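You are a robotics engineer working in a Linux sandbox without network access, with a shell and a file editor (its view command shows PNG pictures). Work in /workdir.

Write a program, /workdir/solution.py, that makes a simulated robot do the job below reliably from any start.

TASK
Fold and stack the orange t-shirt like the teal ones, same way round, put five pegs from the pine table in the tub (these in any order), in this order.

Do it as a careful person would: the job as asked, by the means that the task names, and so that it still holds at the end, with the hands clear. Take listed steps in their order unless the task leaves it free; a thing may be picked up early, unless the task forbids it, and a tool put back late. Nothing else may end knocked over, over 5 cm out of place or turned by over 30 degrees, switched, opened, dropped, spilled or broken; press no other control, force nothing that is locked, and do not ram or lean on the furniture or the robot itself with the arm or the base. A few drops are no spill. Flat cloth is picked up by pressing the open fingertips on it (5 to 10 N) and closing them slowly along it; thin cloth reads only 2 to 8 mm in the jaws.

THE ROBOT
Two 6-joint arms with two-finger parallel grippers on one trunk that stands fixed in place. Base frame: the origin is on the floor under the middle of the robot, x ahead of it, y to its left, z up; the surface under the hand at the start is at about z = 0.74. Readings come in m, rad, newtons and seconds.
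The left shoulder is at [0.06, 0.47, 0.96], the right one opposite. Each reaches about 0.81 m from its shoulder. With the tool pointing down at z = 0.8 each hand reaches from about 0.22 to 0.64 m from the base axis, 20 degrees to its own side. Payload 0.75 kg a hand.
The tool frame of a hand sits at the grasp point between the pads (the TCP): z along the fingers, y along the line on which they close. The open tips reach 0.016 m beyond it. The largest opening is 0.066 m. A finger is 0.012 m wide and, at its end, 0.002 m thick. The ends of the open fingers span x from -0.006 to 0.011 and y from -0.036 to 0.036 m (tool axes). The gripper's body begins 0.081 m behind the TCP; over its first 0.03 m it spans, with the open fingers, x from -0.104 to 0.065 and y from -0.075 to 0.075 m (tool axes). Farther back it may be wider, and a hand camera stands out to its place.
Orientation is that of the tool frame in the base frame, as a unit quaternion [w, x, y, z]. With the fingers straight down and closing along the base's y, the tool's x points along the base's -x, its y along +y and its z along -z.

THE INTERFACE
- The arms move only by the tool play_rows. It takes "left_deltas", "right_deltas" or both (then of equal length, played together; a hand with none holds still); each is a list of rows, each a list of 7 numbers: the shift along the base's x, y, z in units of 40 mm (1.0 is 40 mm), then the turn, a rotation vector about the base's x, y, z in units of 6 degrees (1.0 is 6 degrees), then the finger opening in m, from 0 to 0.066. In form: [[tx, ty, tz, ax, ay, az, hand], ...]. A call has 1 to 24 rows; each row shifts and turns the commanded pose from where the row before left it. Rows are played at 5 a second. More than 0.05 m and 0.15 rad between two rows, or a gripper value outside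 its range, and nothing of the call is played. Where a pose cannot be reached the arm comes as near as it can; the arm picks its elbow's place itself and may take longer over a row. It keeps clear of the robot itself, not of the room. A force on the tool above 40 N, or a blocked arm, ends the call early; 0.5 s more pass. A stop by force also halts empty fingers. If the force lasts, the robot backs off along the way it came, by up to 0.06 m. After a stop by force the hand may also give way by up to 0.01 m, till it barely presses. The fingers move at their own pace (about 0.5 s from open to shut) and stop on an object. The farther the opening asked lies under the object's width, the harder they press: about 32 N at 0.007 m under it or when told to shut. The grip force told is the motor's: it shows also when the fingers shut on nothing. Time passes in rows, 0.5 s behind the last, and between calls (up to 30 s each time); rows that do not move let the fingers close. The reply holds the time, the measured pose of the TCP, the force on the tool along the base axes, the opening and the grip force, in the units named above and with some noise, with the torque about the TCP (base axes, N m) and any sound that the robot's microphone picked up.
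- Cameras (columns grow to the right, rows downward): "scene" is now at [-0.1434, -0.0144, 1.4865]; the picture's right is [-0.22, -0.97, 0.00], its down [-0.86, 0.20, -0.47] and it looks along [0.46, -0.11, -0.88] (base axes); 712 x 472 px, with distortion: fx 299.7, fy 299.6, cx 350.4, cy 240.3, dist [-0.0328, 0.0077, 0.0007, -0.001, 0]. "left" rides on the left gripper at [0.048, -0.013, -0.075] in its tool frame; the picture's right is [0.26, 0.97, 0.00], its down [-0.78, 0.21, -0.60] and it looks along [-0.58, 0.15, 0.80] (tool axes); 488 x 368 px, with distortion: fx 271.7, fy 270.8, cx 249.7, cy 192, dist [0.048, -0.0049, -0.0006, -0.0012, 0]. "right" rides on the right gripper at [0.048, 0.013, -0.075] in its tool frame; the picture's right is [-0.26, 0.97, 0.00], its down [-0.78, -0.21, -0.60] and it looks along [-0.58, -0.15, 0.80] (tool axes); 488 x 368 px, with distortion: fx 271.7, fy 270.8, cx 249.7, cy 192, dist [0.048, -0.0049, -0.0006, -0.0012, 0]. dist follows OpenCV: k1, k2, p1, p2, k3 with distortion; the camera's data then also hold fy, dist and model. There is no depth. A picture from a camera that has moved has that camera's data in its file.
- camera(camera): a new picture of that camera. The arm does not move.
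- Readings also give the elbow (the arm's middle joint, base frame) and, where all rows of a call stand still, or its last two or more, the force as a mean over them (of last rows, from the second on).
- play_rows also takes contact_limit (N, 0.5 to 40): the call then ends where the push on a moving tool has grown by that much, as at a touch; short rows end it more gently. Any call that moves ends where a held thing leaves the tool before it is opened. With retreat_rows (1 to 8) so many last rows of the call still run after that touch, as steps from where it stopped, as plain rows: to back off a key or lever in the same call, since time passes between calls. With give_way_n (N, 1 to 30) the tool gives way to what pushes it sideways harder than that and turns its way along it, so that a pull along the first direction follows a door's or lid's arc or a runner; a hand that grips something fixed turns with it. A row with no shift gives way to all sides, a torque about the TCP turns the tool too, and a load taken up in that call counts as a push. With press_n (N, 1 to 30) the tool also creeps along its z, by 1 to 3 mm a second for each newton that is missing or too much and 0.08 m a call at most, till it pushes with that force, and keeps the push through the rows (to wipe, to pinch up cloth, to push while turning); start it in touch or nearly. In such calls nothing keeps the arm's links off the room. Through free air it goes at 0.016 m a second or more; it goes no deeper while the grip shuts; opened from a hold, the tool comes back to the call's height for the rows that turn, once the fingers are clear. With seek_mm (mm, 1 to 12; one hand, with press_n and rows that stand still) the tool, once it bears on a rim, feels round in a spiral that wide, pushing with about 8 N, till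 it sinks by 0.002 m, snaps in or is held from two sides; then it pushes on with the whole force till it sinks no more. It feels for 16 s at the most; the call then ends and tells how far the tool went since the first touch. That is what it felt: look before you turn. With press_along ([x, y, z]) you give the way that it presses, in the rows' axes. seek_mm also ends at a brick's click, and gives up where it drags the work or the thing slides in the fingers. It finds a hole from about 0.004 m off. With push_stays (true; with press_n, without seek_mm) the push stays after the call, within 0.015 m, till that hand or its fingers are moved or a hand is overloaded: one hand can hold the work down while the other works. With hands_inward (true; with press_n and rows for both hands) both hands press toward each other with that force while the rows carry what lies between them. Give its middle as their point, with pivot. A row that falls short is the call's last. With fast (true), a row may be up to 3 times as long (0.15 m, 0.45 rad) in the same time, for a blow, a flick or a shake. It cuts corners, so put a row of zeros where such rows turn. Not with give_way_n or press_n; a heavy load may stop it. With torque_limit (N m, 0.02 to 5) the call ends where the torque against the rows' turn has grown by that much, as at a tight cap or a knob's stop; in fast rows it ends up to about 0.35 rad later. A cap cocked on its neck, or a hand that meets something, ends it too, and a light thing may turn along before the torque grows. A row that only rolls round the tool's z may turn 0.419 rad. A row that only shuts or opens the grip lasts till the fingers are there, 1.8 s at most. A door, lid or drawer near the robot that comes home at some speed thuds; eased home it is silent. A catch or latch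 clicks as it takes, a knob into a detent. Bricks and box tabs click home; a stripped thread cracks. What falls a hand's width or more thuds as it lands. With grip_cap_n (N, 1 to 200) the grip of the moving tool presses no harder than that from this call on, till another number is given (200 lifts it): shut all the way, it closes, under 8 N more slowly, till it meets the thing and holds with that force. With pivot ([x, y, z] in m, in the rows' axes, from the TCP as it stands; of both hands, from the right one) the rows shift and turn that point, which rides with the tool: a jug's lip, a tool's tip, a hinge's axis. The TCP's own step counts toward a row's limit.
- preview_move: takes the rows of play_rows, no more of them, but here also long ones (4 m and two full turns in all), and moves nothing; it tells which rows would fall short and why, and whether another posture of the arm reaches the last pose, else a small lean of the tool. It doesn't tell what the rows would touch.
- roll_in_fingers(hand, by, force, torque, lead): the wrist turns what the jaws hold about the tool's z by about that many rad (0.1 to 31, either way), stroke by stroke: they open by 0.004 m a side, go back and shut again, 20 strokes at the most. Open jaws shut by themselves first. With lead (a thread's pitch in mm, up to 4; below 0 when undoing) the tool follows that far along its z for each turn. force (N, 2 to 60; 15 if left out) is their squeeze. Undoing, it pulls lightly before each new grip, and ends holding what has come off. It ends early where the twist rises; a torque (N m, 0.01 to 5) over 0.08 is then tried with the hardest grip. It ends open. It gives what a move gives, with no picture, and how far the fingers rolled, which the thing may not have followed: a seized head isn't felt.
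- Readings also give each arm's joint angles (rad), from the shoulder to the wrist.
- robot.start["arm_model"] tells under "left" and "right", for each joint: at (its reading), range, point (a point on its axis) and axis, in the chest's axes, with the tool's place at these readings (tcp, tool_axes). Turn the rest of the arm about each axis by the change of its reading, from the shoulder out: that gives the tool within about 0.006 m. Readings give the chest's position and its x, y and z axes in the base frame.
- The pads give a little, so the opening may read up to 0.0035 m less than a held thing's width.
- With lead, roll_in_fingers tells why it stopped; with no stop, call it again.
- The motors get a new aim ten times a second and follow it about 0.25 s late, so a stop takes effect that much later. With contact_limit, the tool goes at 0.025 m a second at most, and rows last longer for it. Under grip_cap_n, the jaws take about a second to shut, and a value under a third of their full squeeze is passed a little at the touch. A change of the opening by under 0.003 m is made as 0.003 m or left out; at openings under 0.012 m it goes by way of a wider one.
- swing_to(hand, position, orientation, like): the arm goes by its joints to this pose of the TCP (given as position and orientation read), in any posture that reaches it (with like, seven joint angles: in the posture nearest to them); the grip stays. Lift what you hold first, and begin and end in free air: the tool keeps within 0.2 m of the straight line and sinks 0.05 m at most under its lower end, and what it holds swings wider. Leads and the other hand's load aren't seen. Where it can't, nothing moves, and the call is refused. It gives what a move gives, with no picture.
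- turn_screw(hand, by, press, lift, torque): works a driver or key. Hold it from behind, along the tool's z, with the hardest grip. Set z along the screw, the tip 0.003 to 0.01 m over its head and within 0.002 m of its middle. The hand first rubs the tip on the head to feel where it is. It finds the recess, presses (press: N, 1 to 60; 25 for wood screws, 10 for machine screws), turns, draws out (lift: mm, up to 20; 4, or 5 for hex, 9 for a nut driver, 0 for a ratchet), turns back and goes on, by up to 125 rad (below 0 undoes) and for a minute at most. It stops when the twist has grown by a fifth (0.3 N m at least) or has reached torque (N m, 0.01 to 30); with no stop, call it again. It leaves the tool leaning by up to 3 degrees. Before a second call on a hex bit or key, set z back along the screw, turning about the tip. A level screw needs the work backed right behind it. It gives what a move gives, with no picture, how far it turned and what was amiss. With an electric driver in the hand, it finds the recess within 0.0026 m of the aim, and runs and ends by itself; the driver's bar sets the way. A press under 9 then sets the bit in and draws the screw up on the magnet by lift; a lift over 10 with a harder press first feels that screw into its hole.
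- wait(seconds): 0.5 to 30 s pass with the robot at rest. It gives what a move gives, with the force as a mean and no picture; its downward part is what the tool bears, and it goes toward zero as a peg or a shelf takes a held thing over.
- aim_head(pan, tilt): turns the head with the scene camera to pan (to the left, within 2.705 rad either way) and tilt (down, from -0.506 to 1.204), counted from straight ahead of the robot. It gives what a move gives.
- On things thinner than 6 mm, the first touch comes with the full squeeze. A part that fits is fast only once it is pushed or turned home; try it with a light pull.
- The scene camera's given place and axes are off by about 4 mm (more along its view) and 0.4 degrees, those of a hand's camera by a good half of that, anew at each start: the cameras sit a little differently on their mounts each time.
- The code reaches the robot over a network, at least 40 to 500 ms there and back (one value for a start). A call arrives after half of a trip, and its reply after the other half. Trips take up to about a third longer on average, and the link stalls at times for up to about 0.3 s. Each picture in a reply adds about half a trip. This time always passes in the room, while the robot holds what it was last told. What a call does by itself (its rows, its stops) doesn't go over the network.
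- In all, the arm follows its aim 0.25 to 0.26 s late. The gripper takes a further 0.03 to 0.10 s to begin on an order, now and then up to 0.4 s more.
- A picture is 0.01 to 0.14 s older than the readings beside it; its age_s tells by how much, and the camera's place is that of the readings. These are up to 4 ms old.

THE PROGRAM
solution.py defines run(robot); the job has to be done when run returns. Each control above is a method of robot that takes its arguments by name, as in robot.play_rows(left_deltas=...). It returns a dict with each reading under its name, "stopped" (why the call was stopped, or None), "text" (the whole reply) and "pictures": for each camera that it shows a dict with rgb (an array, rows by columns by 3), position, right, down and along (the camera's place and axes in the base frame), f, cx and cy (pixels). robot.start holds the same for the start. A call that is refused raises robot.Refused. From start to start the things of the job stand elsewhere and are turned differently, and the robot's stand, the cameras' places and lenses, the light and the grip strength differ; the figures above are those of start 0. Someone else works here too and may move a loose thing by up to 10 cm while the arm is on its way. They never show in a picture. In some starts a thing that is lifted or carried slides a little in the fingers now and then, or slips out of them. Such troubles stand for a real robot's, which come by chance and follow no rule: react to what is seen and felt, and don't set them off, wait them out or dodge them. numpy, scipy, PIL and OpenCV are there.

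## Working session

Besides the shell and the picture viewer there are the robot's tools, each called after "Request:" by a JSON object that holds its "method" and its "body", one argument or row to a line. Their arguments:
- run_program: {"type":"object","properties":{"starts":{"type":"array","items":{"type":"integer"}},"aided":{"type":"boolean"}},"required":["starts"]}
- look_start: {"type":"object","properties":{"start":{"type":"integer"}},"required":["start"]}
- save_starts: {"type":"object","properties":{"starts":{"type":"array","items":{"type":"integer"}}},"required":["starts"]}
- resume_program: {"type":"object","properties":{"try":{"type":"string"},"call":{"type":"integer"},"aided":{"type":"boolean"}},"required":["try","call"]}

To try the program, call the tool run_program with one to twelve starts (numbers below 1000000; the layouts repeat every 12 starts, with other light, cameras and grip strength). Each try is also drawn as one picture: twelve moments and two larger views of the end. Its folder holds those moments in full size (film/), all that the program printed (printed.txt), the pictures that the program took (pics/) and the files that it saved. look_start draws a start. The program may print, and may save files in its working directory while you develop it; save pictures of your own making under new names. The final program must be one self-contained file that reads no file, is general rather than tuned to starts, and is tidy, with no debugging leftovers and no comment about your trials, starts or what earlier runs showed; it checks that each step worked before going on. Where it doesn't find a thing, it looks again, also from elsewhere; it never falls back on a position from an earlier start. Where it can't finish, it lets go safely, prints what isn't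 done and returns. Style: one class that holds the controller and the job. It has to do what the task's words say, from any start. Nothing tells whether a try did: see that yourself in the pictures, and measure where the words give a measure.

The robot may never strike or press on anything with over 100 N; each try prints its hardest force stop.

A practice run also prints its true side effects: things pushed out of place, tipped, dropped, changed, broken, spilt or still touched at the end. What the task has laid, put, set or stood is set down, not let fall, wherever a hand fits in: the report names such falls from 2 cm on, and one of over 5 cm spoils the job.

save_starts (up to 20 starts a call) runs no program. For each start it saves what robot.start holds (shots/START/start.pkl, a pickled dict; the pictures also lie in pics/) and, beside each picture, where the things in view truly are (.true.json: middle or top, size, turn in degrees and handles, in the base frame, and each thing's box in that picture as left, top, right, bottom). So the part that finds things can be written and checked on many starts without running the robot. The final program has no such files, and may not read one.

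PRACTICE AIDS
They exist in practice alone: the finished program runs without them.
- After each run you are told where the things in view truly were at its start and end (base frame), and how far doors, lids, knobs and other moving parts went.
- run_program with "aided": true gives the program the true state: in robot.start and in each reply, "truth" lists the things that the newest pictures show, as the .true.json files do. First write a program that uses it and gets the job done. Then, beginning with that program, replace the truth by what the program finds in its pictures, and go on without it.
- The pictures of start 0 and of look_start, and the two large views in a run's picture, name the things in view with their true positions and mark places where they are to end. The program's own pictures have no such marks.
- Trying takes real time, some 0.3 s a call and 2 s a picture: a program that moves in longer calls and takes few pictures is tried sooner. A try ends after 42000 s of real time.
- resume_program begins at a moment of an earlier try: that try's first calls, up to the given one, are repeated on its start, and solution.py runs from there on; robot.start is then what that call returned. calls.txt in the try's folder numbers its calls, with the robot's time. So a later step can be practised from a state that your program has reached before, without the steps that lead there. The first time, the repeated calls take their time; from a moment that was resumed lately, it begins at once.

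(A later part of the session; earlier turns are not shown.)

```bash
cd /workdir; cat src/c_pegs.py; cat src/z_dev.py; cat src/v16.py; cat mk.py
```

```text
    # ------------------------------------------------------------------ the pegs

    def find_pegs(self, view, tub, centre=0.52 + 0.1j, half_x=0.36, half_y=0.75, pitch=0.002):
        """The frames of the pegs outside the tub that the picture shows around a place, the nearest first."""
        points = self.grid(centre, half_x, half_y, pitch)
        mask = (self.mask(view, 'blue', points, PEG_HEIGHT * 0.6) > 0).astype(np.uint8)
        mask = cv2.morphologyEx(mask, cv2.MORPH_CLOSE, np.ones((int(0.006 / pitch),) * 2))
        count, labels = cv2.connectedComponents(mask)
        pegs = []
        for blob in (points[labels == k] for k in range(1, count)):
            at = local(tub, blob.mean())
            if not 0.0004 < len(blob) * pitch ** 2 < 0.007 or max(abs(at.real), abs(at.imag)) < 0.065:
                continue
            direction = np.sqrt(unit(((blob - blob.mean()) ** 2).sum()))
            low, high = np.percentile(local((blob.mean(), direction), blob).real, [1, 99])
            if high - low > 0.4 * PEG_LENGTH:
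                pegs.append((blob.mean() + direction * (low + high) / 2, direction))
        return sorted(pegs, key=lambda peg: abs(peg[0] - centre))

    def find_tub(self, view):
        points = self.grid(0.5 + 0.2j, 0.36, 0.5, 0.005)
        mask = self.mask(view, 'white', points, TUB_HEIGHT / 2)
        mask[self.mask(view, 'blue', points, TUB_HEIGHT / 2) > 0] = 0.5
        frame, cover = self.search(mask, points, 1.15 * TUB, np.radians(np.arange(0, 90, 10)), 6)
        frame, _, match = self.fit(view, 'white', frame, TUB, (0.0, TUB_HEIGHT))
        self.note(f'scene tub {frame[0]:.3f} {cover:.2f} {match:.2f}')
        return frame if match > 0.55 else None

    def holds_peg(self):
        return self.command['left'][2] == 0 and 0.005 < self.opening('left') < 0.03

    def take_peg(self, peg, tub):
        """Picks up the peg at or near this frame with the left hand and lifts it. False if it didn't."""
        def over(height, opening):
            facing = peg[1] * np.sign(dot(peg[1], peg[0] - SHOULDER['left']))
            return xyz(peg[0], height), tool(facing, self.lean_for('left', peg[0], (-0.015, 0.06))), opening

        self.go('left', self.lifted('left', 0.12), over(0.12, OPEN), step=0.045)
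        for _ in range(4):
            self.go('left', over(0.075, OPEN), over(0.05, OPEN))
            seen = self.find_pegs(self.photo('left'), tub, peg[0], 0.15, 0.15, 0.001)
            self.note(f'peg {len(seen)} {seen and np.round((seen[0][0] - peg[0]) * 1000)}')
            if not seen:
                return False
            moved, peg = abs(seen[0][0] - peg[0]), seen[0]
            if moved < 0.022:
                break
        tilt, outward = abs(over(0, 0)[1].apply([0, 1, 0])[2]), unit(peg[0] - SHOULDER['left'])
        if tilt > 0.4:
            self.slide('left', peg[0] + 0.04 * outward, SHOULDER['left'] + 0.62 * outward, outward, 0.03, 0.004, 0)
            return False
        opening = 0.05 - 0.02 * tilt
        self.go('left', over(0.055, opening), over(0.028, opening))
        tip, rotation, _ = over(0.004 + tilt * opening / 2, opening)
        self.go('left', (tip + self.lag('left') * [0.4, 0.4, 1], rotation, opening), step=0.015)
        self.go('left', *[self.shifted('left', up=-tilt * opening / 4, opening=0)] * 3)
        gripped = self.holds_peg()
        self.go('left', self.shifted('left', opening=0 if gripped else opening))
        self.go('left', self.shifted('left', up=0.03), self.lifted('left', 0.09))
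        return gripped and self.holds_peg()

    def set_peg(self, point, facing, height, lean=0j):
        """Lowers the peg from above a place till it touches or is nearly down, and lets go."""
        rotation = tool(facing, self.lean_for('left', point, (0.0, 0.09), lean))
        if not self.go('left', *[(xyz(point, h), rotation, 0) for h in (0.09, 0.055)]):
            return False
        for h in (height + 0.015, height):
            push = self.state['left_contact_force'][2]
            self.go('left', (xyz(point, h) + self.lag('left') * [0.5, 0.5, 1], rotation, 0), step=0.02)
            if self.state['stopped'] or self.state['left_contact_force'][2] > max(push, 4) + 3:
                break
        self.go('left', self.shifted('left', opening=self.opening('left') + 0.01))
        self.go('left', self.shifted('left', 0.008 * unit(point - SHOULDER['left']) - 0.04 * flat(rotation.apply([0, 0, 1])), 0.09), step=0.025)
        return True

    def store_peg(self, tub, count):
        """Sets the held peg into the tub beside or on those that are there. False if it didn't."""
        slot, height = ((0.026, 0.014), (0.002, 0.014), (-0.016, 0.018), (0.02, 0.028), (-0.002, 0.028))[count]
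        for attempt in range(3):
            outward = tub[1] * 1j ** round(np.angle((tub[0] - SHOULDER['left']) / tub[1]) / (np.pi / 2))
            facing = max(1j * outward, -1j * outward, key=lambda way: dot(way, tub[0] - SHOULDER['left']))
            self.go('left', self.aim('left', tub[0] + 0.035 * facing, 0.1, facing, 0, 0.25 * outward), step=0.045)
            if not self.holds_peg():
                return False
            offset, seen = self.offset(self.photo('left'), 'white', *border(place((tub[0], facing), TUB[:4]), 0.005), (0.0, TUB_HEIGHT), 0.035)
            ahead = (dot(seen, facing) > 0.7).sum()
            self.note(f'tub {np.round(offset * 1000)} {ahead} {len(seen) - ahead}')
            if count == 0: self.find_tub(self.photo('scene'))
            sure = min(ahead, len(seen) - ahead) >= 5
            if (sure or attempt) and self.set_peg(tub[0] + offset * sure + outward * slot, facing, height, 0.25 * outward * (slot > 0.01)):
                return True
            self.go('left', self.lifted('left', 0.1), self.aim('left', 0.3 + 0.5j, 0.1, 1, 0), step=0.045)
            tub = self.find_tub(self.photo('scene')) or tub
        raise RuntimeError('a peg could not be set into the tub')

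    def pegs(self):
        count, left = 0, None
        for _ in range(14):
            view, tub = self.locate('the tub', 'left', self.find_tub)
            loose = self.find_pegs(view, tub)
            if left is not None and len(loose) > left:
                count -= any(abs(peg[0] - tub[0]) < 0.15 for peg in loose)
            if count == 5:
                return
            loose = loose or self.locate('one more peg', 'left', self.find_pegs, tub)[1]
            stored = self.take_peg(min(loose, key=lambda peg: abs(peg[0] - SHOULDER['left'])), tub) and self.store_peg(tub, count)
            count, left = count + stored, len(loose) - 1 if stored else None
        raise RuntimeError(f'only {count} pegs are in the tub')

    # ------------------------------------------------------------------ the job

    def put_down(self):
        """Lowers whatever the hands still hold and lets go of it."""
        for hand in HANDS:
            if self.command[hand][2] == 0:
                self.go(hand, self.shifted(hand, up=TABLE + 0.015 - self.command[hand][0][2]), step=0.01, contact_limit=10)
                self.let_go(hand)

    def run(self):
        for name, step in (('folding and stacking the shirt', self.shirt), ('putting five pegs in the tub', self.pegs)):
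            try:
                step()
            except (RuntimeError, self.robot.Refused) as trouble:
                print(f'Not done: {name}; {trouble}.')
                self.put_down()
        self.park(*HANDS)


import time
LOG = open('log.txt', 'w')
def say(*a): print(*a, file=LOG, flush=True)
def cz(z, k=3): return f'({z.real:.{k}f},{z.imag:.{k}f})'
def cf(f): return f'{cz(f[0])}@{np.degrees(np.angle(f[1])):.1f}'
class Budget(BaseException): pass
class Spy:
    def __init__(s, robot): s.robot, s.start, s.Refused, s.n, s.truth, s.t0 = robot, robot.start, robot.Refused, 0, {}, time.time()
    def __getattr__(s, name):
        def call(*a, **k):
            if name != 'preview_move': s.n += 1
            if s.n > 480 or time.time() - s.t0 > 4500: raise Budget()
            r = getattr(s.robot, name)(*a, **k)
            for t in r.get('truth') or []:
                s.truth[t['name'] + ('2' if t['name'].startswith('folded') and t['centre'][2] > 0.76 else '')] = t
            return r
        return call
class Dev(Job):
    V = {}
    def move(s, paths, step=0.04, **o):
        import sys
        ok = super().move(paths, step, **o); f = sys._getframe(1)
        while f.f_code.co_name in ('go', 'carry', '<lambda>'): f = f.f_back
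        for h in paths:
            r = s.state; z = s.measured(h)[1].apply([0, 0, 1])
            say(f"{f.f_code.co_name:9.9s} #{s.robot.n} t={r['time_s']:.0f}/{time.time()-s.robot.t0:.0f} {h[0]} tip={np.round(s.measured(h)[0]-[0,0,TABLE],3).tolist()} lag={np.round(s.lag(h)*1e3).astype(int).tolist()} L={np.degrees(np.arccos(min(1, -z[2]))):.0f} F={np.round(r[h+'_contact_force']).astype(int).tolist()} o={r[h+'_opening']*1e3:.1f} g={r[h+'_gripper_force']:.0f} {r['stopped'] or ''}".replace(', ', ','))
        for l in s.state['text'].split('\n') if paths else ():
            if 'short' in l or 'sound' in l or 'heard' in l: say('   !!', l[:200])
        return ok
    def offset(s, view, name, points, normals, *a, **k):
        e, seen = super().offset(view, name, points, normals, *a, **k); N = np.c_[seen.real, seen.imag]
        say('   PEEK', f'#{s.robot.n}', view['camera'], name, len(points), np.round(np.linalg.eigvalsh(N.T @ N)).astype(int).tolist(), cz(e * 1e3, 1)); return e, seen
    def find(s, view, name, *a, **k):
        r = super().find(view, name, *a, **k)
        say('   FIND', f'#{s.robot.n}', view['camera'], name, *((cf(r[0]), 'mid', cz(place(r[0], MIDDLE)), np.round(r[1] * 1e3).tolist()) if r else ['None']), s.q); return r
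    def note(s, tag, frame=None, *more):
        if tag.startswith('find'): s.q = tag[5:]; return
        if tag == 'carry':
            say('   SNAP carry', s.robot.n + 1); s.photo('scene'); frame = s.pile
        if tag == 'laid': say('   SNAP laid', s.robot.n + 1, cf(frame)); s.photo('scene')
        if frame is None: say('   NOTE', f'#{s.robot.n}', tag); return
        if tag in ('slid', 'strip'): say('   GOAL', cf(more[0]))
        if tag == 'top': say('   SNAP', tag, s.robot.n, cf(frame), 'drift', cz(more[0] * 1e3, 0))
        t = s.robot.truth.get('orange t-shirt')
        uv = lambda p: cz(local(frame, complex(*p[:2])))[:-1] + f',{p[2]-TABLE:.3f})'
        if t: say('   SHIRT', tag, 'own', *map(uv, t['own_corners']), 'neck', uv(t['neck']), f"top {t['top_z']-TABLE:.3f} mid", uv(t['centre']))
        if tag in ('end', 'packet') and t: say('   CORNERS', tag, *map(uv, t['corners']))
        if tag == 'end':
            for k, t in s.robot.truth.items():
                if k.startswith('folded'): say('   PILE', uv(t['centre']), round(t['yaw'] + 90 - np.degrees(np.angle(frame[1])), 1))
            s.find_packet(s.watch('right', place(frame, MIDDLE), PILE_TOP, 0.38, frame[1]), frame, PILE_TOP)
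        if tag in ('strip', 'packet'):
            s.watch('right', place(frame, MIDDLE if tag == 'packet' else 0.21), 0.01, 0.46 if tag == 'strip' else 0.36, frame[1])
            say('   SNAP', tag, s.robot.n, cf(frame))
        if tag == 'strip': s.park('right')
        if tag == 'packet':
            s.pile = pile = more[0]; s.find_pile(s.watch('right', place(pile, MIDDLE), PILE_TOP, 0.38, pile[1]), pile)
def run(robot):
    n = START.get(tuple(robot.start['right_position']))
    job = Dev(Spy(robot)); job.V = variant(n); say(n, job.V); job.V = {**BASE, **job.V}
    try: getattr(job, job.V.get('only', 'run'))()
    except Budget: say('BUDGET')
BASE = {'w': 0.036, 'in': 0.0, **dict(line=0.096, du=0.016, H=(0.055, 0.06), bow=(0, -0.012), end=(0.02, 0.028), lean=0.61, ro=0.012, sweep=0.05, sdir=0.3,
        regrip='bb', hw=0.05, hL=0.035, hu=0.012, collar=0.49, hx=0.2, top=0.228, tl=0.84, ue=0.39, x0=0.245, comp=1,
        cL=0.035, cw=0.05, run=0.35, R=0.11, straight=0.16, uh=(0.1, 0.07, 0.105), eu=0.02, eh=0.066, el=0.5)}
def variant(n):
    k = n % 12; V = {}
    if k % 2: V.update(regrip='cb')
    if k % 4 >= 2: V.update(ro=0.008)
    V.update(uh=[(0.1, 0.09, 0.11), (0.085, 0.06, 0.1), (0.1, 0.06, 0.09)][k % 3])
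    if k >= 6: V.update(el=0.0, eh=0.06)
    return V
import sys,glob,pickle,os
c='dev/starts.pkl'
S=pickle.load(open(c,'rb')) if os.path.exists(c) else {}
for f in glob.glob('shots/*/start.pkl'):
    n=int(f.split('/')[1])
    if n not in S.values(): S[tuple(pickle.load(open(f,'rb'))['right_position'])]=n
pickle.dump(S,open(c,'wb'))
parts=sorted(glob.glob('src/[a-d]_*.py'))+['src/z_dev.py','src/'+sys.argv[1]]
open('solution.py','w').write(''.join(open(a).read() for a in parts)+f'\nSTART={S!r}\n')
compile(open('solution.py').read(),'s','exec')
```

```bash
cd /workdir; cat lib.py rep.py sn.py carry.py laid.py land.py dry.py; ls runs | tail -15; ls runs/$(ls runs | tail -1)
```

```text
import numpy as np, cv2, pickle, json
def project(p, P):
    P=np.asarray(P,float); d=P-np.asarray(p['position'])
    x=d@np.asarray(p['right']); y=d@np.asarray(p['down']); z=d@np.asarray(p['along'])
    z=np.where(z>1e-3,z,np.nan)
    x=x/z;y=y/z
    k1,k2,p1,p2,k3=p['dist']; r=x*x+y*y
    s=1+k1*r+k2*r*r+k3*r**3
    u=x*s+2*p1*x*y+p2*(r+2*x*x); v=y*s+p1*(r+2*y*y)+2*p2*x*y
    return np.stack([p['f']*u+p['cx'],p['fy']*v+p['cy']],-1)
def ortho(p,z=0.742,x0=0.1,x1=0.9,y0=-0.8,y1=0.6,res=0.001):
    xs=np.arange(x1,x0,-res); ys=np.arange(y1,y0,-res)
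    X,Y=np.meshgrid(xs,ys,indexing='ij')
    uv=np.nan_to_num(project(p,np.stack([X,Y,np.full_like(X,z)],-1)),nan=-10).astype(np.float32)
    return cv2.remap(p['rgb'],uv[...,0],uv[...,1],cv2.INTER_CUBIC)
def load(path):
    p=json.load(open(path.replace('.png','.json')))
    p['rgb']=cv2.imread(path)[...,::-1].copy()
    return p
def grid(im,x0=0.1,x1=0.9,y0=-0.8,y1=0.6,res=0.001,step=0.1):
    im=im.copy()
    for x in np.arange(np.ceil(x0/step)*step,x1,step):
        r=int(round((x1-x)/res)); cv2.line(im,(0,r),(12,r),(255,255,0),1); cv2.putText(im,f'{x:.2f}',(14,r+4),0,0.4,(255,255,0),1)
        for y in np.arange(np.ceil(y0/step)*step,y1,step):
            c=int(round((y1-y)/res)); cv2.drawMarker(im,(c,r),(255,255,255),cv2.MARKER_CROSS,5,1)
    for y in np.arange(np.ceil(y0/step)*step,y1,step):
        c=int(round((y1-y)/res)); cv2.putText(im,f'{y:.2f}',(c-15,12),0,0.4,(255,255,0),1)
    return im
def save(n,im): cv2.imwrite(n,im[...,::-1])
def ortho_frame(p,o,u,z=0.742,u0=-0.05,u1=0.5,v0=-0.3,v1=0.3,res=0.001):
    u=np.asarray(u,float); v=np.array([-u[1],u[0]])
    U,V=np.meshgrid(np.arange(u1,u0,-res),np.arange(v1,v0,-res),indexing='ij')
    P=np.stack([o[0]+U*u[0]+V*v[0],o[1]+U*u[1]+V*v[1],np.full_like(U,z)],-1)
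    uv=np.nan_to_num(project(p,P),nan=-10).astype(np.float32)
    return cv2.remap(p['rgb'],uv[...,0],uv[...,1],cv2.INTER_CUBIC)
def truth(i,name):
    for c in ('scene','right','left'):
        for t in json.load(open(f'shots/{i}/pics/000_{c}.true.json'))['things']:
            if t['name']==name: return t
import glob as _g
def picmap(d):
    calls=[int(l.split()[0]) for l in open(d+'/calls.txt') if l.split()[3:4]==['camera']]
    fs=sorted((f for f in _g.glob(d+'/pics/*.png') if '/000_' not in f),key=lambda f:int(f.split('/')[-1].split('_')[0]))
    return dict(zip(calls,fs))
# compact report of a run's logs: rep.py prefix what
import re,glob,sys,numpy as np
P=lambda l:[np.array(eval(x)) for x in re.findall(r'\([-\d.]+,[-\d.]+,[-\d.]+\)',l)]
i=lambda *a:','.join(f'{x*1e3:.0f}' for x in a)
for d in sorted(glob.glob(f'runs/{sys.argv[1]}_start*'),key=lambda s:int(s.split('start')[1])):
    L=open(d+'/log.txt').read().split('\n'); n=d.split('start')[1]; g=lambda k:[l for l in L if k in l]; out=[]
    try:
      if sys.argv[2]=='end':
        c=np.array(P(g('CORNERS end')[-1])); pl=max(g('PILE'),key=lambda l:P(l)[0][2]); p=P(pl)[0]; s=g('SHIRT end')[-1]; o=P(s)
        z=(c[:,0]-p[0]+1j*(c[:,1]-p[1]))*np.exp(-1j*np.radians(float(pl.split()[-1]))); u=np.sort(z.real); v=np.sort(z.imag)
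        near,far=z[np.argsort(z.real)[:2]],z[np.argsort(z.real)[2:]]
        out=[f'pile {i(p[0]-.3375,p[1])} {pl.split()[-1]}','edges near/far/r/l',i(u[:2].mean()+.1145,u[2:].mean()-.1,v[:2].mean()+.0945,v[2:].mean()-.0945),f'rot {np.degrees(np.angle(far.mean()-near.mean())):.0f}','size',i(u[2:].mean()-u[:2].mean(),v[2:].mean()-v[:2].mean()),'top',i(float(s.split('top ')[1].split()[0])-.042),'hem-neck',i(o[0][0]-o[4][0],o[1][0]-o[4][0]),'neck v',i(o[4][1]-p[1]),'|',g('scene orange')[-1].split(')')[-1]]
      if sys.argv[2]=='grip':
        cur={'l':None,'r':None}
        for l in L:
            m=re.match(r'(\w+) +#(\d+) t=\S+ (\w) .* o=([\d.]+) g=([-\d.]+)',l)
            if not m: continue
            f,_,h,o,gf=m.groups()
            if 'peg' in f: break
            if float(o)<9.9 and (cur[h] or f=='pinch'):
                if cur[h] is None: cur[h]=[h]; out.append(cur[h])
                if f=='pinch': cur[h].append(f'{o}/{gf}')
            else: cur[h]=None
        out=[c[0]+'>'.join(c[1:]) for c in out]
      if sys.argv[2]=='top':
        s=g('SHIRT strip')[-1]; t=g('SHIRT top')[-1]; k=g('SHIRT packet')[-1]; a,b,c=P(s),P(t),P(k)
        out=['true',i(*(b[4]-a[4])[:2]),'seen',g('SNAP top')[-1].split('drift')[1],re.findall(r'\[.*\]',[l for l in g('PEEK') if 'scene' in l][0])[0],'neck',i(*a[4][:2]),'| hem-neck',i(*(c[0]-c[4])[:2]),i(*(c[1]-c[4])[:2]),'neck',i(*c[4][:2]),'corners',*[i(*x[:2]) for x in P(g('CORNERS packet')[-1])]]
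      if sys.argv[2]=='side':
        for k,l in enumerate(L):
            if 'SHIRT laid' in l: out.append('| z'+re.findall(r'tip=\[.*?,.*?,(.*?)\]',L[k+1])[0][3:]+'/'+re.findall(r'tip=\[.*?,.*?,(.*?)\]',L[k+2])[0][3:]+' o'+re.findall(r' o=([\d.]+)',L[k+2])[0])
            if 'SHIRT side' in l or 'SHIRT slid' in l:
                f=[x for x in L[k-2:k] if 'FIND' in x][-1]; o=P(l); out+=[l.split()[1][:2],re.findall(r'\[.*\]',f)[0].replace('.0','').replace(' ',''),'hem',i(o[0][1],o[1][1]),'cuff',i(o[3][1],o[2][1]),'neck',i(*o[4][:2])]
    except Exception as e: out.append(repr(e))
    print(n,*out)
# sn.py out prefix starts tags cols : rectified hand-camera views at SNAP strip/packet and the end (with the pile's outline)
import sys,glob,re,os
from lib import *
out,pre,starts,tags,cols=sys.argv[1:6]; cols=int(cols); res=float(os.environ.get('RES',0.0013)); ims=[]
sts=starts.split(',') if starts!='all' else sorted((d.split('start')[1] for d in glob.glob(f'runs/{pre}_start*')),key=int)
for st in sts:
    d=f'runs/{pre}_start{st}'; L=open(d+'/log.txt').read()
    for tag in tags.split(','):
        F=r'\(([-\d.]+),([-\d.]+)\)@([-\d.]+)'
        u0,u1,vv=(-0.04,0.49,0.15) if tag=='strip' else (0.17,0.5,0.15)
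        m=re.findall(rf'SNAP {tag} (\d+) '+F,L); z=0.752
        if tag=='end':
            a=re.findall(r'FIND #\d+ right teal '+F,L); b=re.findall(r'FIND #(\d+) right orange',L); z=0.795
            m=[(b[-1],*a[0])] if a and b else []
        if not m: ims.append(np.zeros((int((u1-u0)/res),int(2*vv/res),3),np.uint8)); continue
        n,x,y,a=m[-1]; a=np.radians(float(a)); p=load(picmap(d)[int(n)]); o=np.array([float(x),float(y)]); u=np.array([np.cos(a),np.sin(a)])
        im=ortho_frame(p,o,u,z,u0,u1,-vv,vv,res).astype(np.float32); im=np.clip(im*200/np.percentile(im[...,0],90),0,255).astype(np.uint8)
        if tag=='end':
            P=np.array([[0.223,.0945],[.433,.0945],[.452,.055],[.435,0],[.452,-.055],[.433,-.0945],[.223,-.0945]])
            cv2.polylines(im,[np.round(np.c_[(vv-P[:,1])/res,(u1-P[:,0])/res]).astype(np.int32)],True,(0,255,255),1)
        cv2.putText(im,st,(3,14),0,0.5,(0,0,255),2); ims.append(im)
H=max(i.shape[0] for i in ims); W=max(i.shape[1] for i in ims)
ims=[np.pad(i,((0,H+2-i.shape[0]),(0,W+2-i.shape[1]),(0,0))) for i in ims]
while len(ims)%cols: ims.append(np.zeros_like(ims[0]))
save(out,np.vstack([np.hstack(ims[i:i+cols]) for i in range(0,len(ims),cols)]))
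import sys; sys.path.insert(0,'/workdir')
from ev import *
rows=[]
for n in sys.argv[2].split(','):
    d=f'runs/{sys.argv[1]}_start{n}'; L=open(d+'/log.txt').read(); pm=picmap(d); row=[]
    for m in re.finditer(r'tip=\[([-\d.]+),([-\d.]+),([-\d.]+)\].*\n(?: +!!.*\n)* +SNAP carry (\d+)',L):
        x,y=float(m[1]),float(m[2]); x+=0.08*(len(row)>1)-0.05*(len(row)==0); y+=0.08*(len(row)==1)
        im=ortho(load(pm[int(m[4])]),0.785,x-0.2,x+0.2,y-0.22,y+0.22,0.0022)[:180,:198]; im=np.clip(im*(200/np.percentile(im[...,0],90)),0,255).astype(np.uint8)
        cv2.putText(im,f'{n} h{m[3]}',(4,16),0,0.5,(0,255,0),1); row.append(im)
    rows.append(np.hstack(row))
save('/tmp/a.png',np.vstack([np.hstack(rows[i:i+2]) for i in range(0,len(rows),2)]))
import sys; sys.path.insert(0,'/workdir')
from ev import *
ims=[]; k=int(sys.argv[3])
for n in sys.argv[2].split(','):
    d=f'runs/{sys.argv[1]}_start{n}'; L=open(d+'/log.txt').read(); m=re.findall(r'SNAP laid (\d+) '+F,L)[k]; pm=picmap(d); f=fr(m[1:]); col=[]
    for c in (int(m[0]),min(x for x in pm if x>int(m[0]))):
        im=ortho_frame(load(pm[c]),[f[0].real,f[0].imag],[f[1].real,f[1].imag],0.746,0.1,0.52,-0.17,0.17,0.0014); im=np.clip(im*(200/np.percentile(im[...,0],90)),0,255).astype(np.uint8)
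        for v in (-.0945,0,.0945): cv2.line(im,(int((.17-v)/.0014),285),(int((.17-v)/.0014),300),(0,255,255))
        cv2.putText(im,n,(4,16),0,0.6,(0,255,0),2); col.append(im)
    ims.append(np.vstack(col))
save('/tmp/a.png',np.hstack(ims))
import re,glob,sys,numpy as np
for d in sorted(glob.glob(f'runs/{sys.argv[1]}_start*'),key=lambda s:int(s.split('start')[1])):
    R={'l':[],'r':[]}; out=[]
    for l in open(d+'/log.txt'):
        m=re.match(r'(\w+) +#(\d+) t=\S+ (\w) tip=(\S+) lag=(\S+)',l)
        if m: R[m[3]].append((m[1],np.array(eval(m[4]))*1e3,np.array(eval(m[5]))))
    for h,r in R.items():
      for i in range(1,len(r)):
        if r[i][0]=='press' and r[i-1][0]!='press':
            k=i
            while r[k+1][0]=='press': k+=1
            c=lambda a: complex(*a[:2]); o=c(r[i][1])-(60+470j*(1 if h=='l' else -1)); o/=abs(o)
            a=c(r[i-1][2])/o; e=c(r[k][1]-r[i-1][1]-r[i-1][2])/o
            out.append(f'{h}{r[i-1][0][0]} lag {a.real:.0f},{a.imag:.0f} err {e.real:.0f},{e.imag:.0f} z{r[k][1][2]:.0f}')
    print(d.split('start')[1],' | '.join(out))
# dry run against a fake robot: catches code errors and row-limit / reach problems
import sys,pickle,numpy as np,os
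from scipy.spatial.transform import Rotation as Rot
src=open('solution.py').read(); os.chdir('/tmp')
class Fake:
    class Refused(Exception): pass
    def __init__(s,n): s.start=pickle.load(open(f'/workdir/shots/{n}/start.pkl','rb')); s.r=dict(s.start); s.rows=0
    def play_rows(s,**k):
        s.r=dict(s.r)
        for h in ('left','right'):
            rows=k.get(h+'_deltas')
            if rows is None: continue
            assert 1<=len(rows)<=24; s.rows+=len(rows)
            p=np.array(s.r[h+'_position']); q=s.r[h+'_orientation']; R=Rot.from_quat([*q[1:],q[0]])
            for r in rows:
                d=np.array(r[:3])*0.04; a=np.array(r[3:6])*np.radians(6); assert np.linalg.norm(d)<=0.05 and np.linalg.norm(a)<=0.15 and 0<=r[6]<=0.066,r
                p=p+d; R=Rot.from_rotvec(a)*R
                w=p-R.apply([0,0,0.1997])-[0.06,0.47*(1 if h=='left' else -1),0.96]; n=np.linalg.norm(w)
                if n>0.6 or np.arccos(w[2]/n)-np.arccos((0.3059**2+n*n-0.2999**2)/(2*0.3059*n))>1.415: print('   reach',h,p.round(3),n.round(3),sys._getframe(4).f_code.co_name,sys._getframe(5).f_code.co_name)
            q=R.as_quat(); s.r.update({h+'_position':p.tolist(),h+'_orientation':[q[3],*q[:3]],h+'_opening':max(r[6],s.thick),h+'_contact_force':[0,0,14]})
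        return s.r
    thick=0.012
    def preview_move(s,**k): return dict(text='every row is in reach')
    def camera(s,camera): return s.start
    def __getattr__(s,n): return lambda **k: s.r
for n in map(int,sys.argv[1].split(',')):
    g={}; exec(src,g); f=Fake(n)
    g['Job'].peek=lambda *a,**k: 0.002+0j
    J=g['Job']; sg=J.stray_grip; cnt=[0]
    def stray(self,*a):
        cnt[0]+=1; return sg(self,*a) if cnt[0]==1 else None
    J.stray_grip=stray; J.find_packet=lambda self,view,near,base=0: (near,np.zeros(2))
    fp=J.find_pile; J.find_pile=lambda self,view,near=None: fp(self,view) or ((0.1-0.55j,1),np.zeros(2))
    fs=J.find_shirt; J.find_shirt=lambda self,view,folded: fs(self,view,set())
    J.find_tub=lambda self,view: (0.74+0.27j,np.exp(0.1j))
    g['run'](f); print(n,'rows',f.rows)
015_start7
015_start8
015_start9
016_start0
016_start1
016_start10
016_start11
016_start2
016_start3
016_start4
016_start5
016_start6
016_start7
016_start8
016_start9
calls.txt
film
film.png
log.txt
pics
printed.txt
solution.py
```

```bash
cd /workdir; for d in runs/016*; do echo "== $d"; grep -E "GOAL|SNAP strip|FIND.*scene orange" $d/log.txt | head -12 | cut -c1-110; done
```

```text
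== runs/016_start0
   FIND #3 scene orange (0.204,-0.283)@6.1 mid (0.540,-0.247) [0.0, 0.0, 0.0] 0.92 0.81
   FIND #19 scene orange (0.200,-0.285)@5.8 mid (0.536,-0.251) [-2.0, -10.0, 0.0] 0.86 0.79
   FIND #20 scene orange (0.200,-0.285)@5.8 mid (0.536,-0.251) [-2.0, -10.0, 0.0] 0.86 0.79
   FIND #35 scene orange (0.199,-0.280)@6.2 mid (0.535,-0.244) [-2.0, -11.0, -18.0] 0.76 0.82
   FIND #36 scene orange (0.199,-0.280)@6.2 mid (0.535,-0.244) [-2.0, -11.0, -18.0] 0.76 0.83
   FIND #47 scene orange (0.261,-0.263)@20.2 mid (0.578,-0.146) [-1.0, -3.0, -15.0] 0.82 0.97
   GOAL (0.245,-0.180)@6.2
   SNAP strip 49 (0.261,-0.263)@20.2
   FIND #69 scene orange (0.057,-0.352)@18.7 mid (0.377,-0.244) [9.0, -11.0] 0.81 0.89
   FIND #96 scene orange (0.016,-0.591)@0.9 mid (0.354,-0.585) [7.0, -8.0] 0.75 0.65
== runs/016_start1
   FIND #3 scene orange (0.219,-0.292)@6.2 mid (0.555,-0.256) [0.0, 0.0, 0.0] 0.94 0.72
   FIND #21 scene orange (0.225,-0.296)@8.8 mid (0.559,-0.245) [-10.0, 10.0, 0.0] 0.87 0.76
   FIND #22 scene orange (0.225,-0.296)@8.8 mid (0.559,-0.245) [-9.0, 9.0, 0.0] 0.87 0.76
   FIND #37 scene orange (0.225,-0.309)@11.5 mid (0.556,-0.242) [-0.0, -14.0, -11.0] 0.76 0.85
   FIND #38 scene orange (0.225,-0.309)@11.5 mid (0.556,-0.242) [-0.0, -14.0, -11.0] 0.76 0.85
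   FIND #49 scene orange (0.274,-0.311)@29.1 mid (0.568,-0.147) [-2.0, -1.0, -9.0] 0.88 0.88
   GOAL (0.245,-0.200)@11.5
   SNAP strip 51 (0.274,-0.311)@29.1
   FIND #78 scene orange (0.274,-0.310)@29.1 mid (0.569,-0.146) [-2.0, -0.0, -9.0] 0.87 0.89
   FIND #90 scene orange (0.279,-0.249)@34.5 mid (0.557,-0.058) [2.0, -11.0, -11.0] 0.83 0.90
   GOAL (0.274,-0.215)@29.1
   SNAP strip 92 (0.279,-0.249)@34.5
== runs/016_start10
   FIND #3 scene orange (0.256,-0.200)@6.3 mid (0.592,-0.163) [0.0, 0.0, 0.0] 0.94 0.97
   FIND #19 scene orange (0.254,-0.203)@6.0 mid (0.589,-0.167) [-19.0, -13.0, 0.0] 0.74 0.80
   FIND #20 scene orange (0.254,-0.203)@6.0 mid (0.589,-0.167) [-19.0, -13.0, 0.0] 0.74 0.80
   FIND #26 scene orange (0.250,-0.205)@6.3 mid (0.585,-0.168) [-15.0, -16.0, 0.0] 0.75 0.82
   GOAL (0.234,-0.208)@6.0
   FIND #41 scene orange (0.246,-0.201)@7.4 mid (0.581,-0.158) [-11.0, -21.0, -16.0] 0.48 0.91
   FIND #42 scene orange (0.246,-0.201)@7.4 mid (0.581,-0.158) [-11.0, -21.0, -16.0] 0.48 0.90
   FIND #55 scene orange (0.241,-0.201)@9.9 mid (0.574,-0.143) [-12.0, -16.0, -22.0] 0.47 0.90
   GOAL (0.246,-0.181)@7.4
   SNAP strip 57 (0.241,-0.201)@9.9
   FIND #79 scene orange (0.059,-0.235)@8.8 mid (0.392,-0.183) [-16.0, -15.0] 0.52 0.89
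   FIND #104 scene orange (0.047,-0.592)@3.9 mid (0.384,-0.569) [-7.0, -14.0] 0.59 0.31
== runs/016_start11
   FIND #3 scene orange (0.258,-0.237)@6.0 mid (0.594,-0.202) [0.0, 0.0, 0.0] 0.96 0.97
   FIND #19 scene orange (0.259,-0.239)@6.4 mid (0.595,-0.202) [-23.0, 28.0, 0.0] 0.85 0.90
   FIND #20 scene orange (0.259,-0.239)@6.4 mid (0.595,-0.202) [-23.0, 28.0, 0.0] 0.85 0.89
   FIND #34 scene orange (0.254,-0.254)@10.5 mid (0.586,-0.193) [-17.0, 8.0, -10.0] 0.64 0.92
   FIND #35 scene orange (0.255,-0.254)@10.5 mid (0.586,-0.193) [-17.0, 8.0, -10.0] 0.64 0.92
   FIND #46 scene orange (0.265,-0.258)@20.6 mid (0.581,-0.139) [-18.0, 17.0, -11.0] 0.72 0.94
   GOAL (0.255,-0.194)@10.5
   SNAP strip 48 (0.265,-0.258)@20.6
   FIND #70 scene orange (0.050,-0.332)@21.7 mid (0.363,-0.207) [-4.0, -12.0] 0.77 0.85
   FIND #95 scene orange None 0.86 0.16
== runs/016_start2
   FIND #3 scene orange (0.234,-0.146)@6.0 mid (0.569,-0.111) [0.0, 0.0, 0.0] 0.91 0.98
   FIND #19 scene orange (0.227,-0.147)@5.0 mid (0.563,-0.117) [-21.0, -11.0, 0.0] 0.72 0.80
   FIND #20 scene orange (0.227,-0.147)@5.0 mid (0.563,-0.117) [-21.0, -10.0, 0.0] 0.71 0.80
   FIND #35 scene orange (0.225,-0.215)@6.9 mid (0.560,-0.174) [-13.0, -19.0, 0.0] 0.75 0.81
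   GOAL (0.227,-0.202)@5.0
   FIND #52 scene orange (0.224,-0.214)@9.0 mid (0.558,-0.161) [-9.0, -22.0, -20.0] 0.49 0.91
   FIND #53 scene orange (0.224,-0.214)@9.0 mid (0.558,-0.161) [-9.0, -22.0, -20.0] 0.49 0.91
   FIND #66 scene orange (0.240,-0.209)@11.5 mid (0.571,-0.142) [-9.0, -20.0, -20.0] 0.50 0.91
   GOAL (0.245,-0.191)@9.0
   SNAP strip 68 (0.240,-0.209)@11.5
   FIND #88 scene orange (0.039,-0.239)@11.1 mid (0.370,-0.174) [-10.0, -12.0] 0.60 0.89
   FIND #113 scene orange (0.030,-0.539)@6.2 mid (0.365,-0.502) [5.0, -7.0] 0.68 0.29
== runs/016_start3
   FIND #3 scene orange (0.273,-0.194)@6.8 mid (0.608,-0.154) [0.0, 0.0, 0.0] 0.93 0.99
   FIND #21 scene orange (0.272,-0.198)@7.3 mid (0.606,-0.155) [-15.0, -11.0, 0.0] 0.76 0.81
   FIND #22 scene orange (0.272,-0.198)@7.3 mid (0.606,-0.155) [-15.0, -11.0, 0.0] 0.76 0.82
   FIND #30 scene orange (0.234,-0.208)@7.2 mid (0.569,-0.166) [-12.0, -11.0, 0.0] 0.79 0.79
   GOAL (0.232,-0.208)@7.3
   FIND #49 scene orange (0.232,-0.204)@8.4 mid (0.566,-0.155) [-12.0, -10.0, -16.0] 0.54 0.91
   FIND #50 scene orange (0.232,-0.204)@8.4 mid (0.566,-0.155) [-12.0, -10.0, -16.0] 0.54 0.91
   FIND #60 scene orange (0.240,-0.208)@10.9 mid (0.571,-0.144) [-13.0, -8.0, -14.0] 0.55 0.92
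   GOAL (0.245,-0.187)@8.4
   SNAP strip 62 (0.240,-0.208)@10.9
   FIND #81 scene orange (0.053,-0.233)@8.1 mid (0.387,-0.185) [-10.0, -9.0] 0.67 0.77
   FIND #105 scene orange (0.170,-0.414)@-21.7 mid (0.483,-0.539) [-10.0, -10.0] 0.56 0.45
== runs/016_start4
   FIND #3 scene orange (0.214,-0.093)@5.7 mid (0.550,-0.060) [0.0, 0.0, 0.0] 0.95 0.73
   FIND #17 scene orange (0.214,-0.101)@6.4 mid (0.550,-0.063) [-22.0, 1.0, 0.0] 0.78 0.74
   FIND #18 scene orange (0.214,-0.101)@6.4 mid (0.550,-0.063) [-22.0, 2.0, 0.0] 0.78 0.74
   FIND #28 scene orange (0.211,-0.204)@7.4 mid (0.546,-0.161) [-20.0, -1.0, 0.0] 0.79 0.74
   GOAL (0.214,-0.191)@6.4
   FIND #44 scene orange (0.209,-0.190)@6.5 mid (0.545,-0.152) [-16.0, 1.0, -16.0] 0.63 0.76
   FIND #45 scene orange (0.209,-0.190)@6.4 mid (0.545,-0.152) [-16.0, 1.0, -16.0] 0.63 0.76
   FIND #51 scene orange (0.243,-0.191)@7.7 mid (0.578,-0.146) [-16.0, 1.0, -7.0] 0.63 0.87
   GOAL (0.245,-0.181)@6.4
   SNAP strip 53 (0.243,-0.191)@7.7
   FIND #72 scene orange (0.055,-0.224)@5.9 mid (0.390,-0.190) [-9.0, -13.0] 0.65 0.79
   FIND #98 scene orange None 0.29 0.47
== runs/016_start5
   FIND #3 scene orange (0.203,-0.184)@3.6 mid (0.540,-0.163) [0.0, 0.0, 0.0] 0.89 0.75
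   FIND #19 scene orange (0.200,-0.185)@3.3 mid (0.537,-0.166) [-16.0, -15.0, 0.0] 0.74 0.78
   FIND #20 scene orange (0.200,-0.185)@3.4 mid (0.537,-0.165) [-16.0, -15.0, 0.0] 0.74 0.78
   FIND #35 scene orange (0.199,-0.171)@2.3 mid (0.536,-0.157) [-12.0, -9.0, 0.0] 0.56 0.77
   FIND #36 scene orange (0.199,-0.171)@2.3 mid (0.537,-0.157) [-12.0, -9.0, 0.0] 0.56 0.78
   FIND #42 scene orange (0.245,-0.172)@2.8 mid (0.582,-0.155) [-11.0, -10.0, -9.0] 0.57 0.92
   GOAL (0.245,-0.164)@2.3
   SNAP strip 44 (0.245,-0.172)@2.8
   FIND #64 scene orange (0.068,-0.157)@-2.3 mid (0.405,-0.170) [-7.0, -12.0] 0.72 0.81
   FIND #90 scene orange (0.047,-0.508)@-5.0 mid (0.383,-0.537) [-5.0, -19.0] 0.54 0.42
== runs/016_start6
   FIND #3 scene orange (0.242,-0.199)@8.7 mid (0.576,-0.148) [0.0, 0.0, 0.0] 0.90 0.93
   FIND #20 scene orange (0.238,-0.204)@8.2 mid (0.572,-0.155) [-9.0, -7.0, 0.0] 0.81 0.80
   FIND #21 scene orange (0.238,-0.204)@8.2 mid (0.572,-0.155) [-9.0, -7.0, 0.0] 0.81 0.81
   FIND #37 scene orange (0.238,-0.193)@7.7 mid (0.572,-0.148) [-11.0, -8.0, -22.0] 0.56 0.91
   FIND #38 scene orange (0.238,-0.193)@7.7 mid (0.572,-0.148) [-11.0, -8.0, -22.0] 0.56 0.91
   GOAL (0.245,-0.187)@7.7
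   SNAP strip 40 (0.238,-0.193)@7.7
   FIND #59 scene orange (0.059,-0.239)@9.9 mid (0.392,-0.181) [-9.0, -13.0] 0.60 0.85
   FIND #85 scene orange (0.018,-0.474)@-3.3 mid (0.355,-0.494) [-1.0, -14.0] 0.57 0.50
== runs/016_start7
   FIND #3 scene orange (0.215,-0.302)@8.9 mid (0.548,-0.250) [0.0, 0.0, 0.0] 0.88 0.79
   FIND #17 scene orange (0.210,-0.305)@8.3 mid (0.544,-0.256) [-9.0, -20.0, 0.0] 0.78 0.78
   FIND #18 scene orange (0.210,-0.305)@8.4 mid (0.544,-0.256) [-9.0, -20.0, 0.0] 0.78 0.77
   FIND #33 scene orange (0.204,-0.297)@8.7 mid (0.537,-0.246) [-8.0, -11.0, -25.0] 0.60 0.87
   FIND #34 scene orange (0.204,-0.296)@8.6 mid (0.537,-0.246) [-8.0, -11.0, -25.0] 0.60 0.87
   FIND #44 scene orange (0.265,-0.283)@24.0 mid (0.574,-0.146) [-8.0, -1.0, -25.0] 0.71 0.91
   GOAL (0.245,-0.190)@8.6
   SNAP strip 46 (0.265,-0.283)@24.0
   FIND #68 scene orange (0.069,-0.412)@27.3 mid (0.369,-0.257) [-2.0, -11.0] 0.78 0.89
   FIND #95 scene orange (0.018,-0.624)@-6.4 mid (0.353,-0.662) [-1.0, -7.0] 0.72 0.29
== runs/016_start8
   FIND #3 scene orange (0.221,-0.296)@6.1 mid (0.557,-0.260) [0.0, 0.0, 0.0] 0.95 0.69
   FIND #19 scene orange (0.217,-0.297)@6.0 mid (0.553,-0.261) [14.0, -7.0, 0.0] 0.95 0.82
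   FIND #20 scene orange (0.217,-0.297)@6.0 mid (0.553,-0.261) [14.0, -7.0, 0.0] 0.95 0.82
   FIND #34 scene orange (0.219,-0.304)@6.6 mid (0.554,-0.265) [3.0, -6.0, -10.0] 0.91 0.81
   FIND #35 scene orange (0.219,-0.304)@6.6 mid (0.554,-0.265) [3.0, -6.0, -10.0] 0.90 0.81
   FIND #47 scene orange (0.237,-0.204)@10.6 mid (0.569,-0.142) [4.0, -12.0, -11.0] 0.86 0.89
   GOAL (0.245,-0.181)@6.6
   SNAP strip 49 (0.237,-0.204)@10.6
   FIND #75 scene orange (0.058,-0.242)@9.2 mid (0.391,-0.188) [7.0, -14.0] 0.78 0.89
   FIND #101 scene orange None 0.63 0.18
== runs/016_start9
   FIND #3 scene orange (0.197,-0.089)@5.6 mid (0.533,-0.056) [0.0, 0.0, 0.0] 0.89 0.78
   FIND #19 scene orange (0.194,-0.094)@5.4 mid (0.530,-0.062) [-0.0, -12.0, 0.0] 0.84 0.76
   FIND #20 scene orange (0.193,-0.094)@5.4 mid (0.529,-0.062) [0.0, -13.0, 0.0] 0.84 0.76
   FIND #34 scene orange (0.184,-0.196)@8.1 mid (0.518,-0.149) [0.0, -10.0, 0.0] 0.84 0.75
   GOAL (0.193,-0.174)@5.4
   FIND #50 scene orange (0.181,-0.199)@8.8 mid (0.515,-0.147) [0.0, -14.0, 0.0] 0.74 0.79
   FIND #51 scene orange (0.181,-0.199)@8.8 mid (0.515,-0.147) [0.0, -14.0, 0.0] 0.75 0.79
   FIND #57 scene orange (0.240,-0.200)@9.8 mid (0.572,-0.142) [-0.0, -13.0, -23.0] 0.70 0.91
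   GOAL (0.244,-0.189)@8.8
   SNAP strip 59 (0.240,-0.200)@9.8
   FIND #81 scene orange (0.035,-0.249)@11.1 mid (0.367,-0.184) [-3.0, -14.0] 0.66 0.82
   FIND #107 scene orange (0.068,-0.524)@12.8 mid (0.397,-0.449) [-9.0, -13.0] 0.65 0.47
```

```bash
cd /workdir; for n in 0 11 8 7; do echo "== $n"; awk '/FIND/ && /scene orange/ {c++} c>=5 && c<6' runs/016_start$n/log.txt | cut -c1-130 | head -16; done
```

```text
== 0
   FIND #36 scene orange (0.199,-0.280)@6.2 mid (0.535,-0.244) [-2.0, -11.0, -18.0] 0.76 0.83
slide     #37 t=54/619 r tip=[0.547,-0.241,0.032] lag=[11,0,8] L=15 F=[4,1,5] o=20.4 g=0 
press     #38 t=55/639 r tip=[0.558,-0.241,0.011] lag=[3,0,1] L=16 F=[-16,-6,8] o=20.4 g=0 
slide     #39 t=58/701 r tip=[0.598,-0.143,0.01] lag=[5,1,2] L=16 F=[-22,-14,7] o=20.4 g=0 
slide     #40 t=59/725 r tip=[0.594,-0.142,0.056] lag=[9,0,14] L=14 F=[2,0,-8] o=20.4 g=0 
slide     #41 t=62/727 r tip=[0.352,-0.242,0.039] lag=[10,4,1] L=2 F=[3,3,4] o=20.4 g=0 
press     #42 t=63/736 r tip=[0.358,-0.24,0.006] lag=[6,3,0] L=2 F=[-10,-6,6] o=20.4 g=0 
press     #43 t=64/749 r tip=[0.358,-0.24,0.004] lag=[6,3,1] L=2 F=[-10,-6,6] o=20.4 g=0 
slide     #44 t=65/781 r tip=[0.341,-0.172,0.005] lag=[3,3,0] L=2 F=[-9,-10,5] o=20.4 g=0 
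slide     #45 t=67/803 r tip=[0.339,-0.17,0.07] lag=[5,1,0] L=2 F=[0,0,-9] o=20.4 g=0 
park      #46 t=71/806 r tip=[0.258,-0.481,0.289] lag=[2,1,-9] L=1 F=[2,1,-9] o=65.7 g=0 
== 11
   FIND #35 scene orange (0.255,-0.254)@10.5 mid (0.586,-0.193) [-17.0, 8.0, -10.0] 0.64 0.92
slide     #36 t=53/510 r tip=[0.597,-0.19,0.033] lag=[12,2,7] L=17 F=[6,2,5] o=20.1 g=0 
press     #37 t=54/523 r tip=[0.609,-0.187,0.01] lag=[4,0,0] L=18 F=[-22,-10,7] o=20.2 g=0 
slide     #38 t=56/566 r tip=[0.603,-0.131,0.01] lag=[5,2,0] L=17 F=[-26,-17,5] o=20.1 g=0 
slide     #39 t=56/589 r tip=[0.593,-0.135,0.049] lag=[11,4,21] L=15 F=[20,10,-7] o=20.1 g=0 
slide     #40 t=59/592 r tip=[0.358,-0.229,0.042] lag=[9,3,-2] L=3 F=[2,3,5] o=20.1 g=0 
press     #41 t=60/598 r tip=[0.364,-0.228,0.006] lag=[7,3,-3] L=3 F=[-11,-8,6] o=20.1 g=0 
press     #42 t=61/605 r tip=[0.364,-0.228,0.004] lag=[7,3,-3] L=3 F=[-12,-7,6] o=20.1 g=0 
slide     #43 t=63/635 r tip=[0.348,-0.178,0.004] lag=[5,2,-3] L=2 F=[-11,-12,4] o=20.1 g=0 
slide     #44 t=64/660 r tip=[0.347,-0.176,0.073] lag=[6,0,-3] L=3 F=[-1,-1,-10] o=20.1 g=0 
park      #45 t=68/663 r tip=[0.259,-0.48,0.292] lag=[1,0,-12] L=1 F=[2,1,-10] o=65.7 g=0 
== 8
   FIND #35 scene orange (0.219,-0.304)@6.6 mid (0.554,-0.265) [3.0, -6.0, -10.0] 0.90 0.81
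slide     #36 t=52/540 r tip=[0.566,-0.264,0.033] lag=[10,1,7] L=14 F=[4,1,5] o=20.0 g=0 
press     #37 t=53/554 r tip=[0.577,-0.261,0.011] lag=[3,-1,-1] L=16 F=[-16,-5,7] o=20.0 g=0 
slide     #38 t=56/620 r tip=[0.599,-0.142,0.011] lag=[4,2,0] L=15 F=[-22,-15,7] o=19.8 g=0 
slide     #39 t=57/643 r tip=[0.595,-0.14,0.058] lag=[7,0,12] L=14 F=[-1,-1,-8] o=20.0 g=0 
slide     #40 t=60/645 r tip=[0.361,-0.262,0.04] lag=[10,4,0] L=3 F=[4,1,5] o=20.0 g=0 
press     #41 t=61/654 r tip=[0.369,-0.258,0.006] lag=[6,2,0] L=2 F=[-11,-6,4] o=20.0 g=0 
press     #42 t=62/668 r tip=[0.369,-0.258,0.004] lag=[5,2,-1] L=2 F=[-10,-6,5] o=19.8 g=0 
press     #43 t=63/685 r tip=[0.37,-0.258,0.004] lag=[5,1,-3] L=2 F=[-10,-6,8] o=19.8 g=0 
slide     #44 t=65/725 r tip=[0.341,-0.173,0.004] lag=[3,3,-3] L=2 F=[-9,-11,5] o=19.8 g=0 
slide     #45 t=66/748 r tip=[0.341,-0.171,0.071] lag=[3,1,-1] L=3 F=[0,-2,-9] o=20.0 g=0 
park      #46 t=70/751 r tip=[0.259,-0.48,0.289] lag=[1,0,-9] L=1 F=[2,1,-9] o=65.9 g=0 
== 7
   FIND #34 scene orange (0.204,-0.296)@8.6 mid (0.537,-0.246) [-8.0, -11.0, -25.0] 0.60 0.87
slide     #35 t=49/537 r tip=[0.549,-0.244,0.034] lag=[11,2,6] L=15 F=[4,2,5] o=20.5 g=0 
press     #36 t=50/558 r tip=[0.561,-0.24,0.011] lag=[3,-2,-2] L=16 F=[-16,-6,8] o=17.6 g=0 
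slide     #37 t=53/616 r tip=[0.597,-0.139,0.011] lag=[3,3,-2] L=16 F=[-23,-15,8] o=19.4 g=0 
slide     #38 t=54/645 r tip=[0.593,-0.136,0.055] lag=[8,0,15] L=14 F=[-2,-2,-8] o=19.4 g=0 
slide     #39 t=57/653 r tip=[0.355,-0.248,0.041] lag=[10,2,-1] L=3 F=[3,2,6] o=19.4 g=0 
press     #40 t=58/665 r tip=[0.362,-0.249,0.004] lag=[6,4,0] L=2 F=[-9,-5,7] o=19.4 g=0 
slide     #41 t=60/704 r tip=[0.339,-0.177,0.006] lag=[4,2,-2] L=2 F=[-8,-11,3] o=19.4 g=0 
slide     #42 t=61/729 r tip=[0.337,-0.176,0.07] lag=[6,1,0] L=2 F=[-2,-2,-9] o=19.4 g=0 
park      #43 t=65/741 r tip=[0.259,-0.481,0.29] lag=[1,1,-10] L=1 F=[1,1,-10] o=66.1 g=0 
```

```bash
cd /workdir; python3 sn.py /tmp/a.png 016 all strip 6; python3 sn.py /tmp/b.png 016 all packet,end 6; cat ev.py
```

```text
import re,glob,pickle,os,sys
from lib import *
src=''.join(open(a).read() for a in sorted(glob.glob('/workdir/src/[a-d]_*.py'))); exec(src)
def job(d):
    j=Job.__new__(Job); j.wood={}
    for c in ('scene','left','right'): j.develop(c,pic(f'{d}/pics/000_{c}.png'))
    return j
def pic(f):
    p=load(f); return {k:(np.array(v) if isinstance(v,list) else v) for k,v in p.items()}
def view(j,d,n):
    f=picmap(d)[int(n)]; return j.develop(f.split('_')[-1][:-4],pic(f))
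F=r'\(([-\d.]+),([-\d.]+)\)@([-\d.]+)'
def fr(m): return (complex(float(m[0]),float(m[1])),np.exp(1j*np.radians(float(m[2]))))
def cz(z, k=3): return f'({z.real:.{k}f},{z.imag:.{k}f})'
def cf(f): return f'{cz(f[0])}@{np.degrees(np.angle(f[1])):.1f}'
def mm(a): return ' '.join('  --' if np.isnan(x) else f'{x*1e3:4.0f}' for x in np.atleast_1d(a))
```

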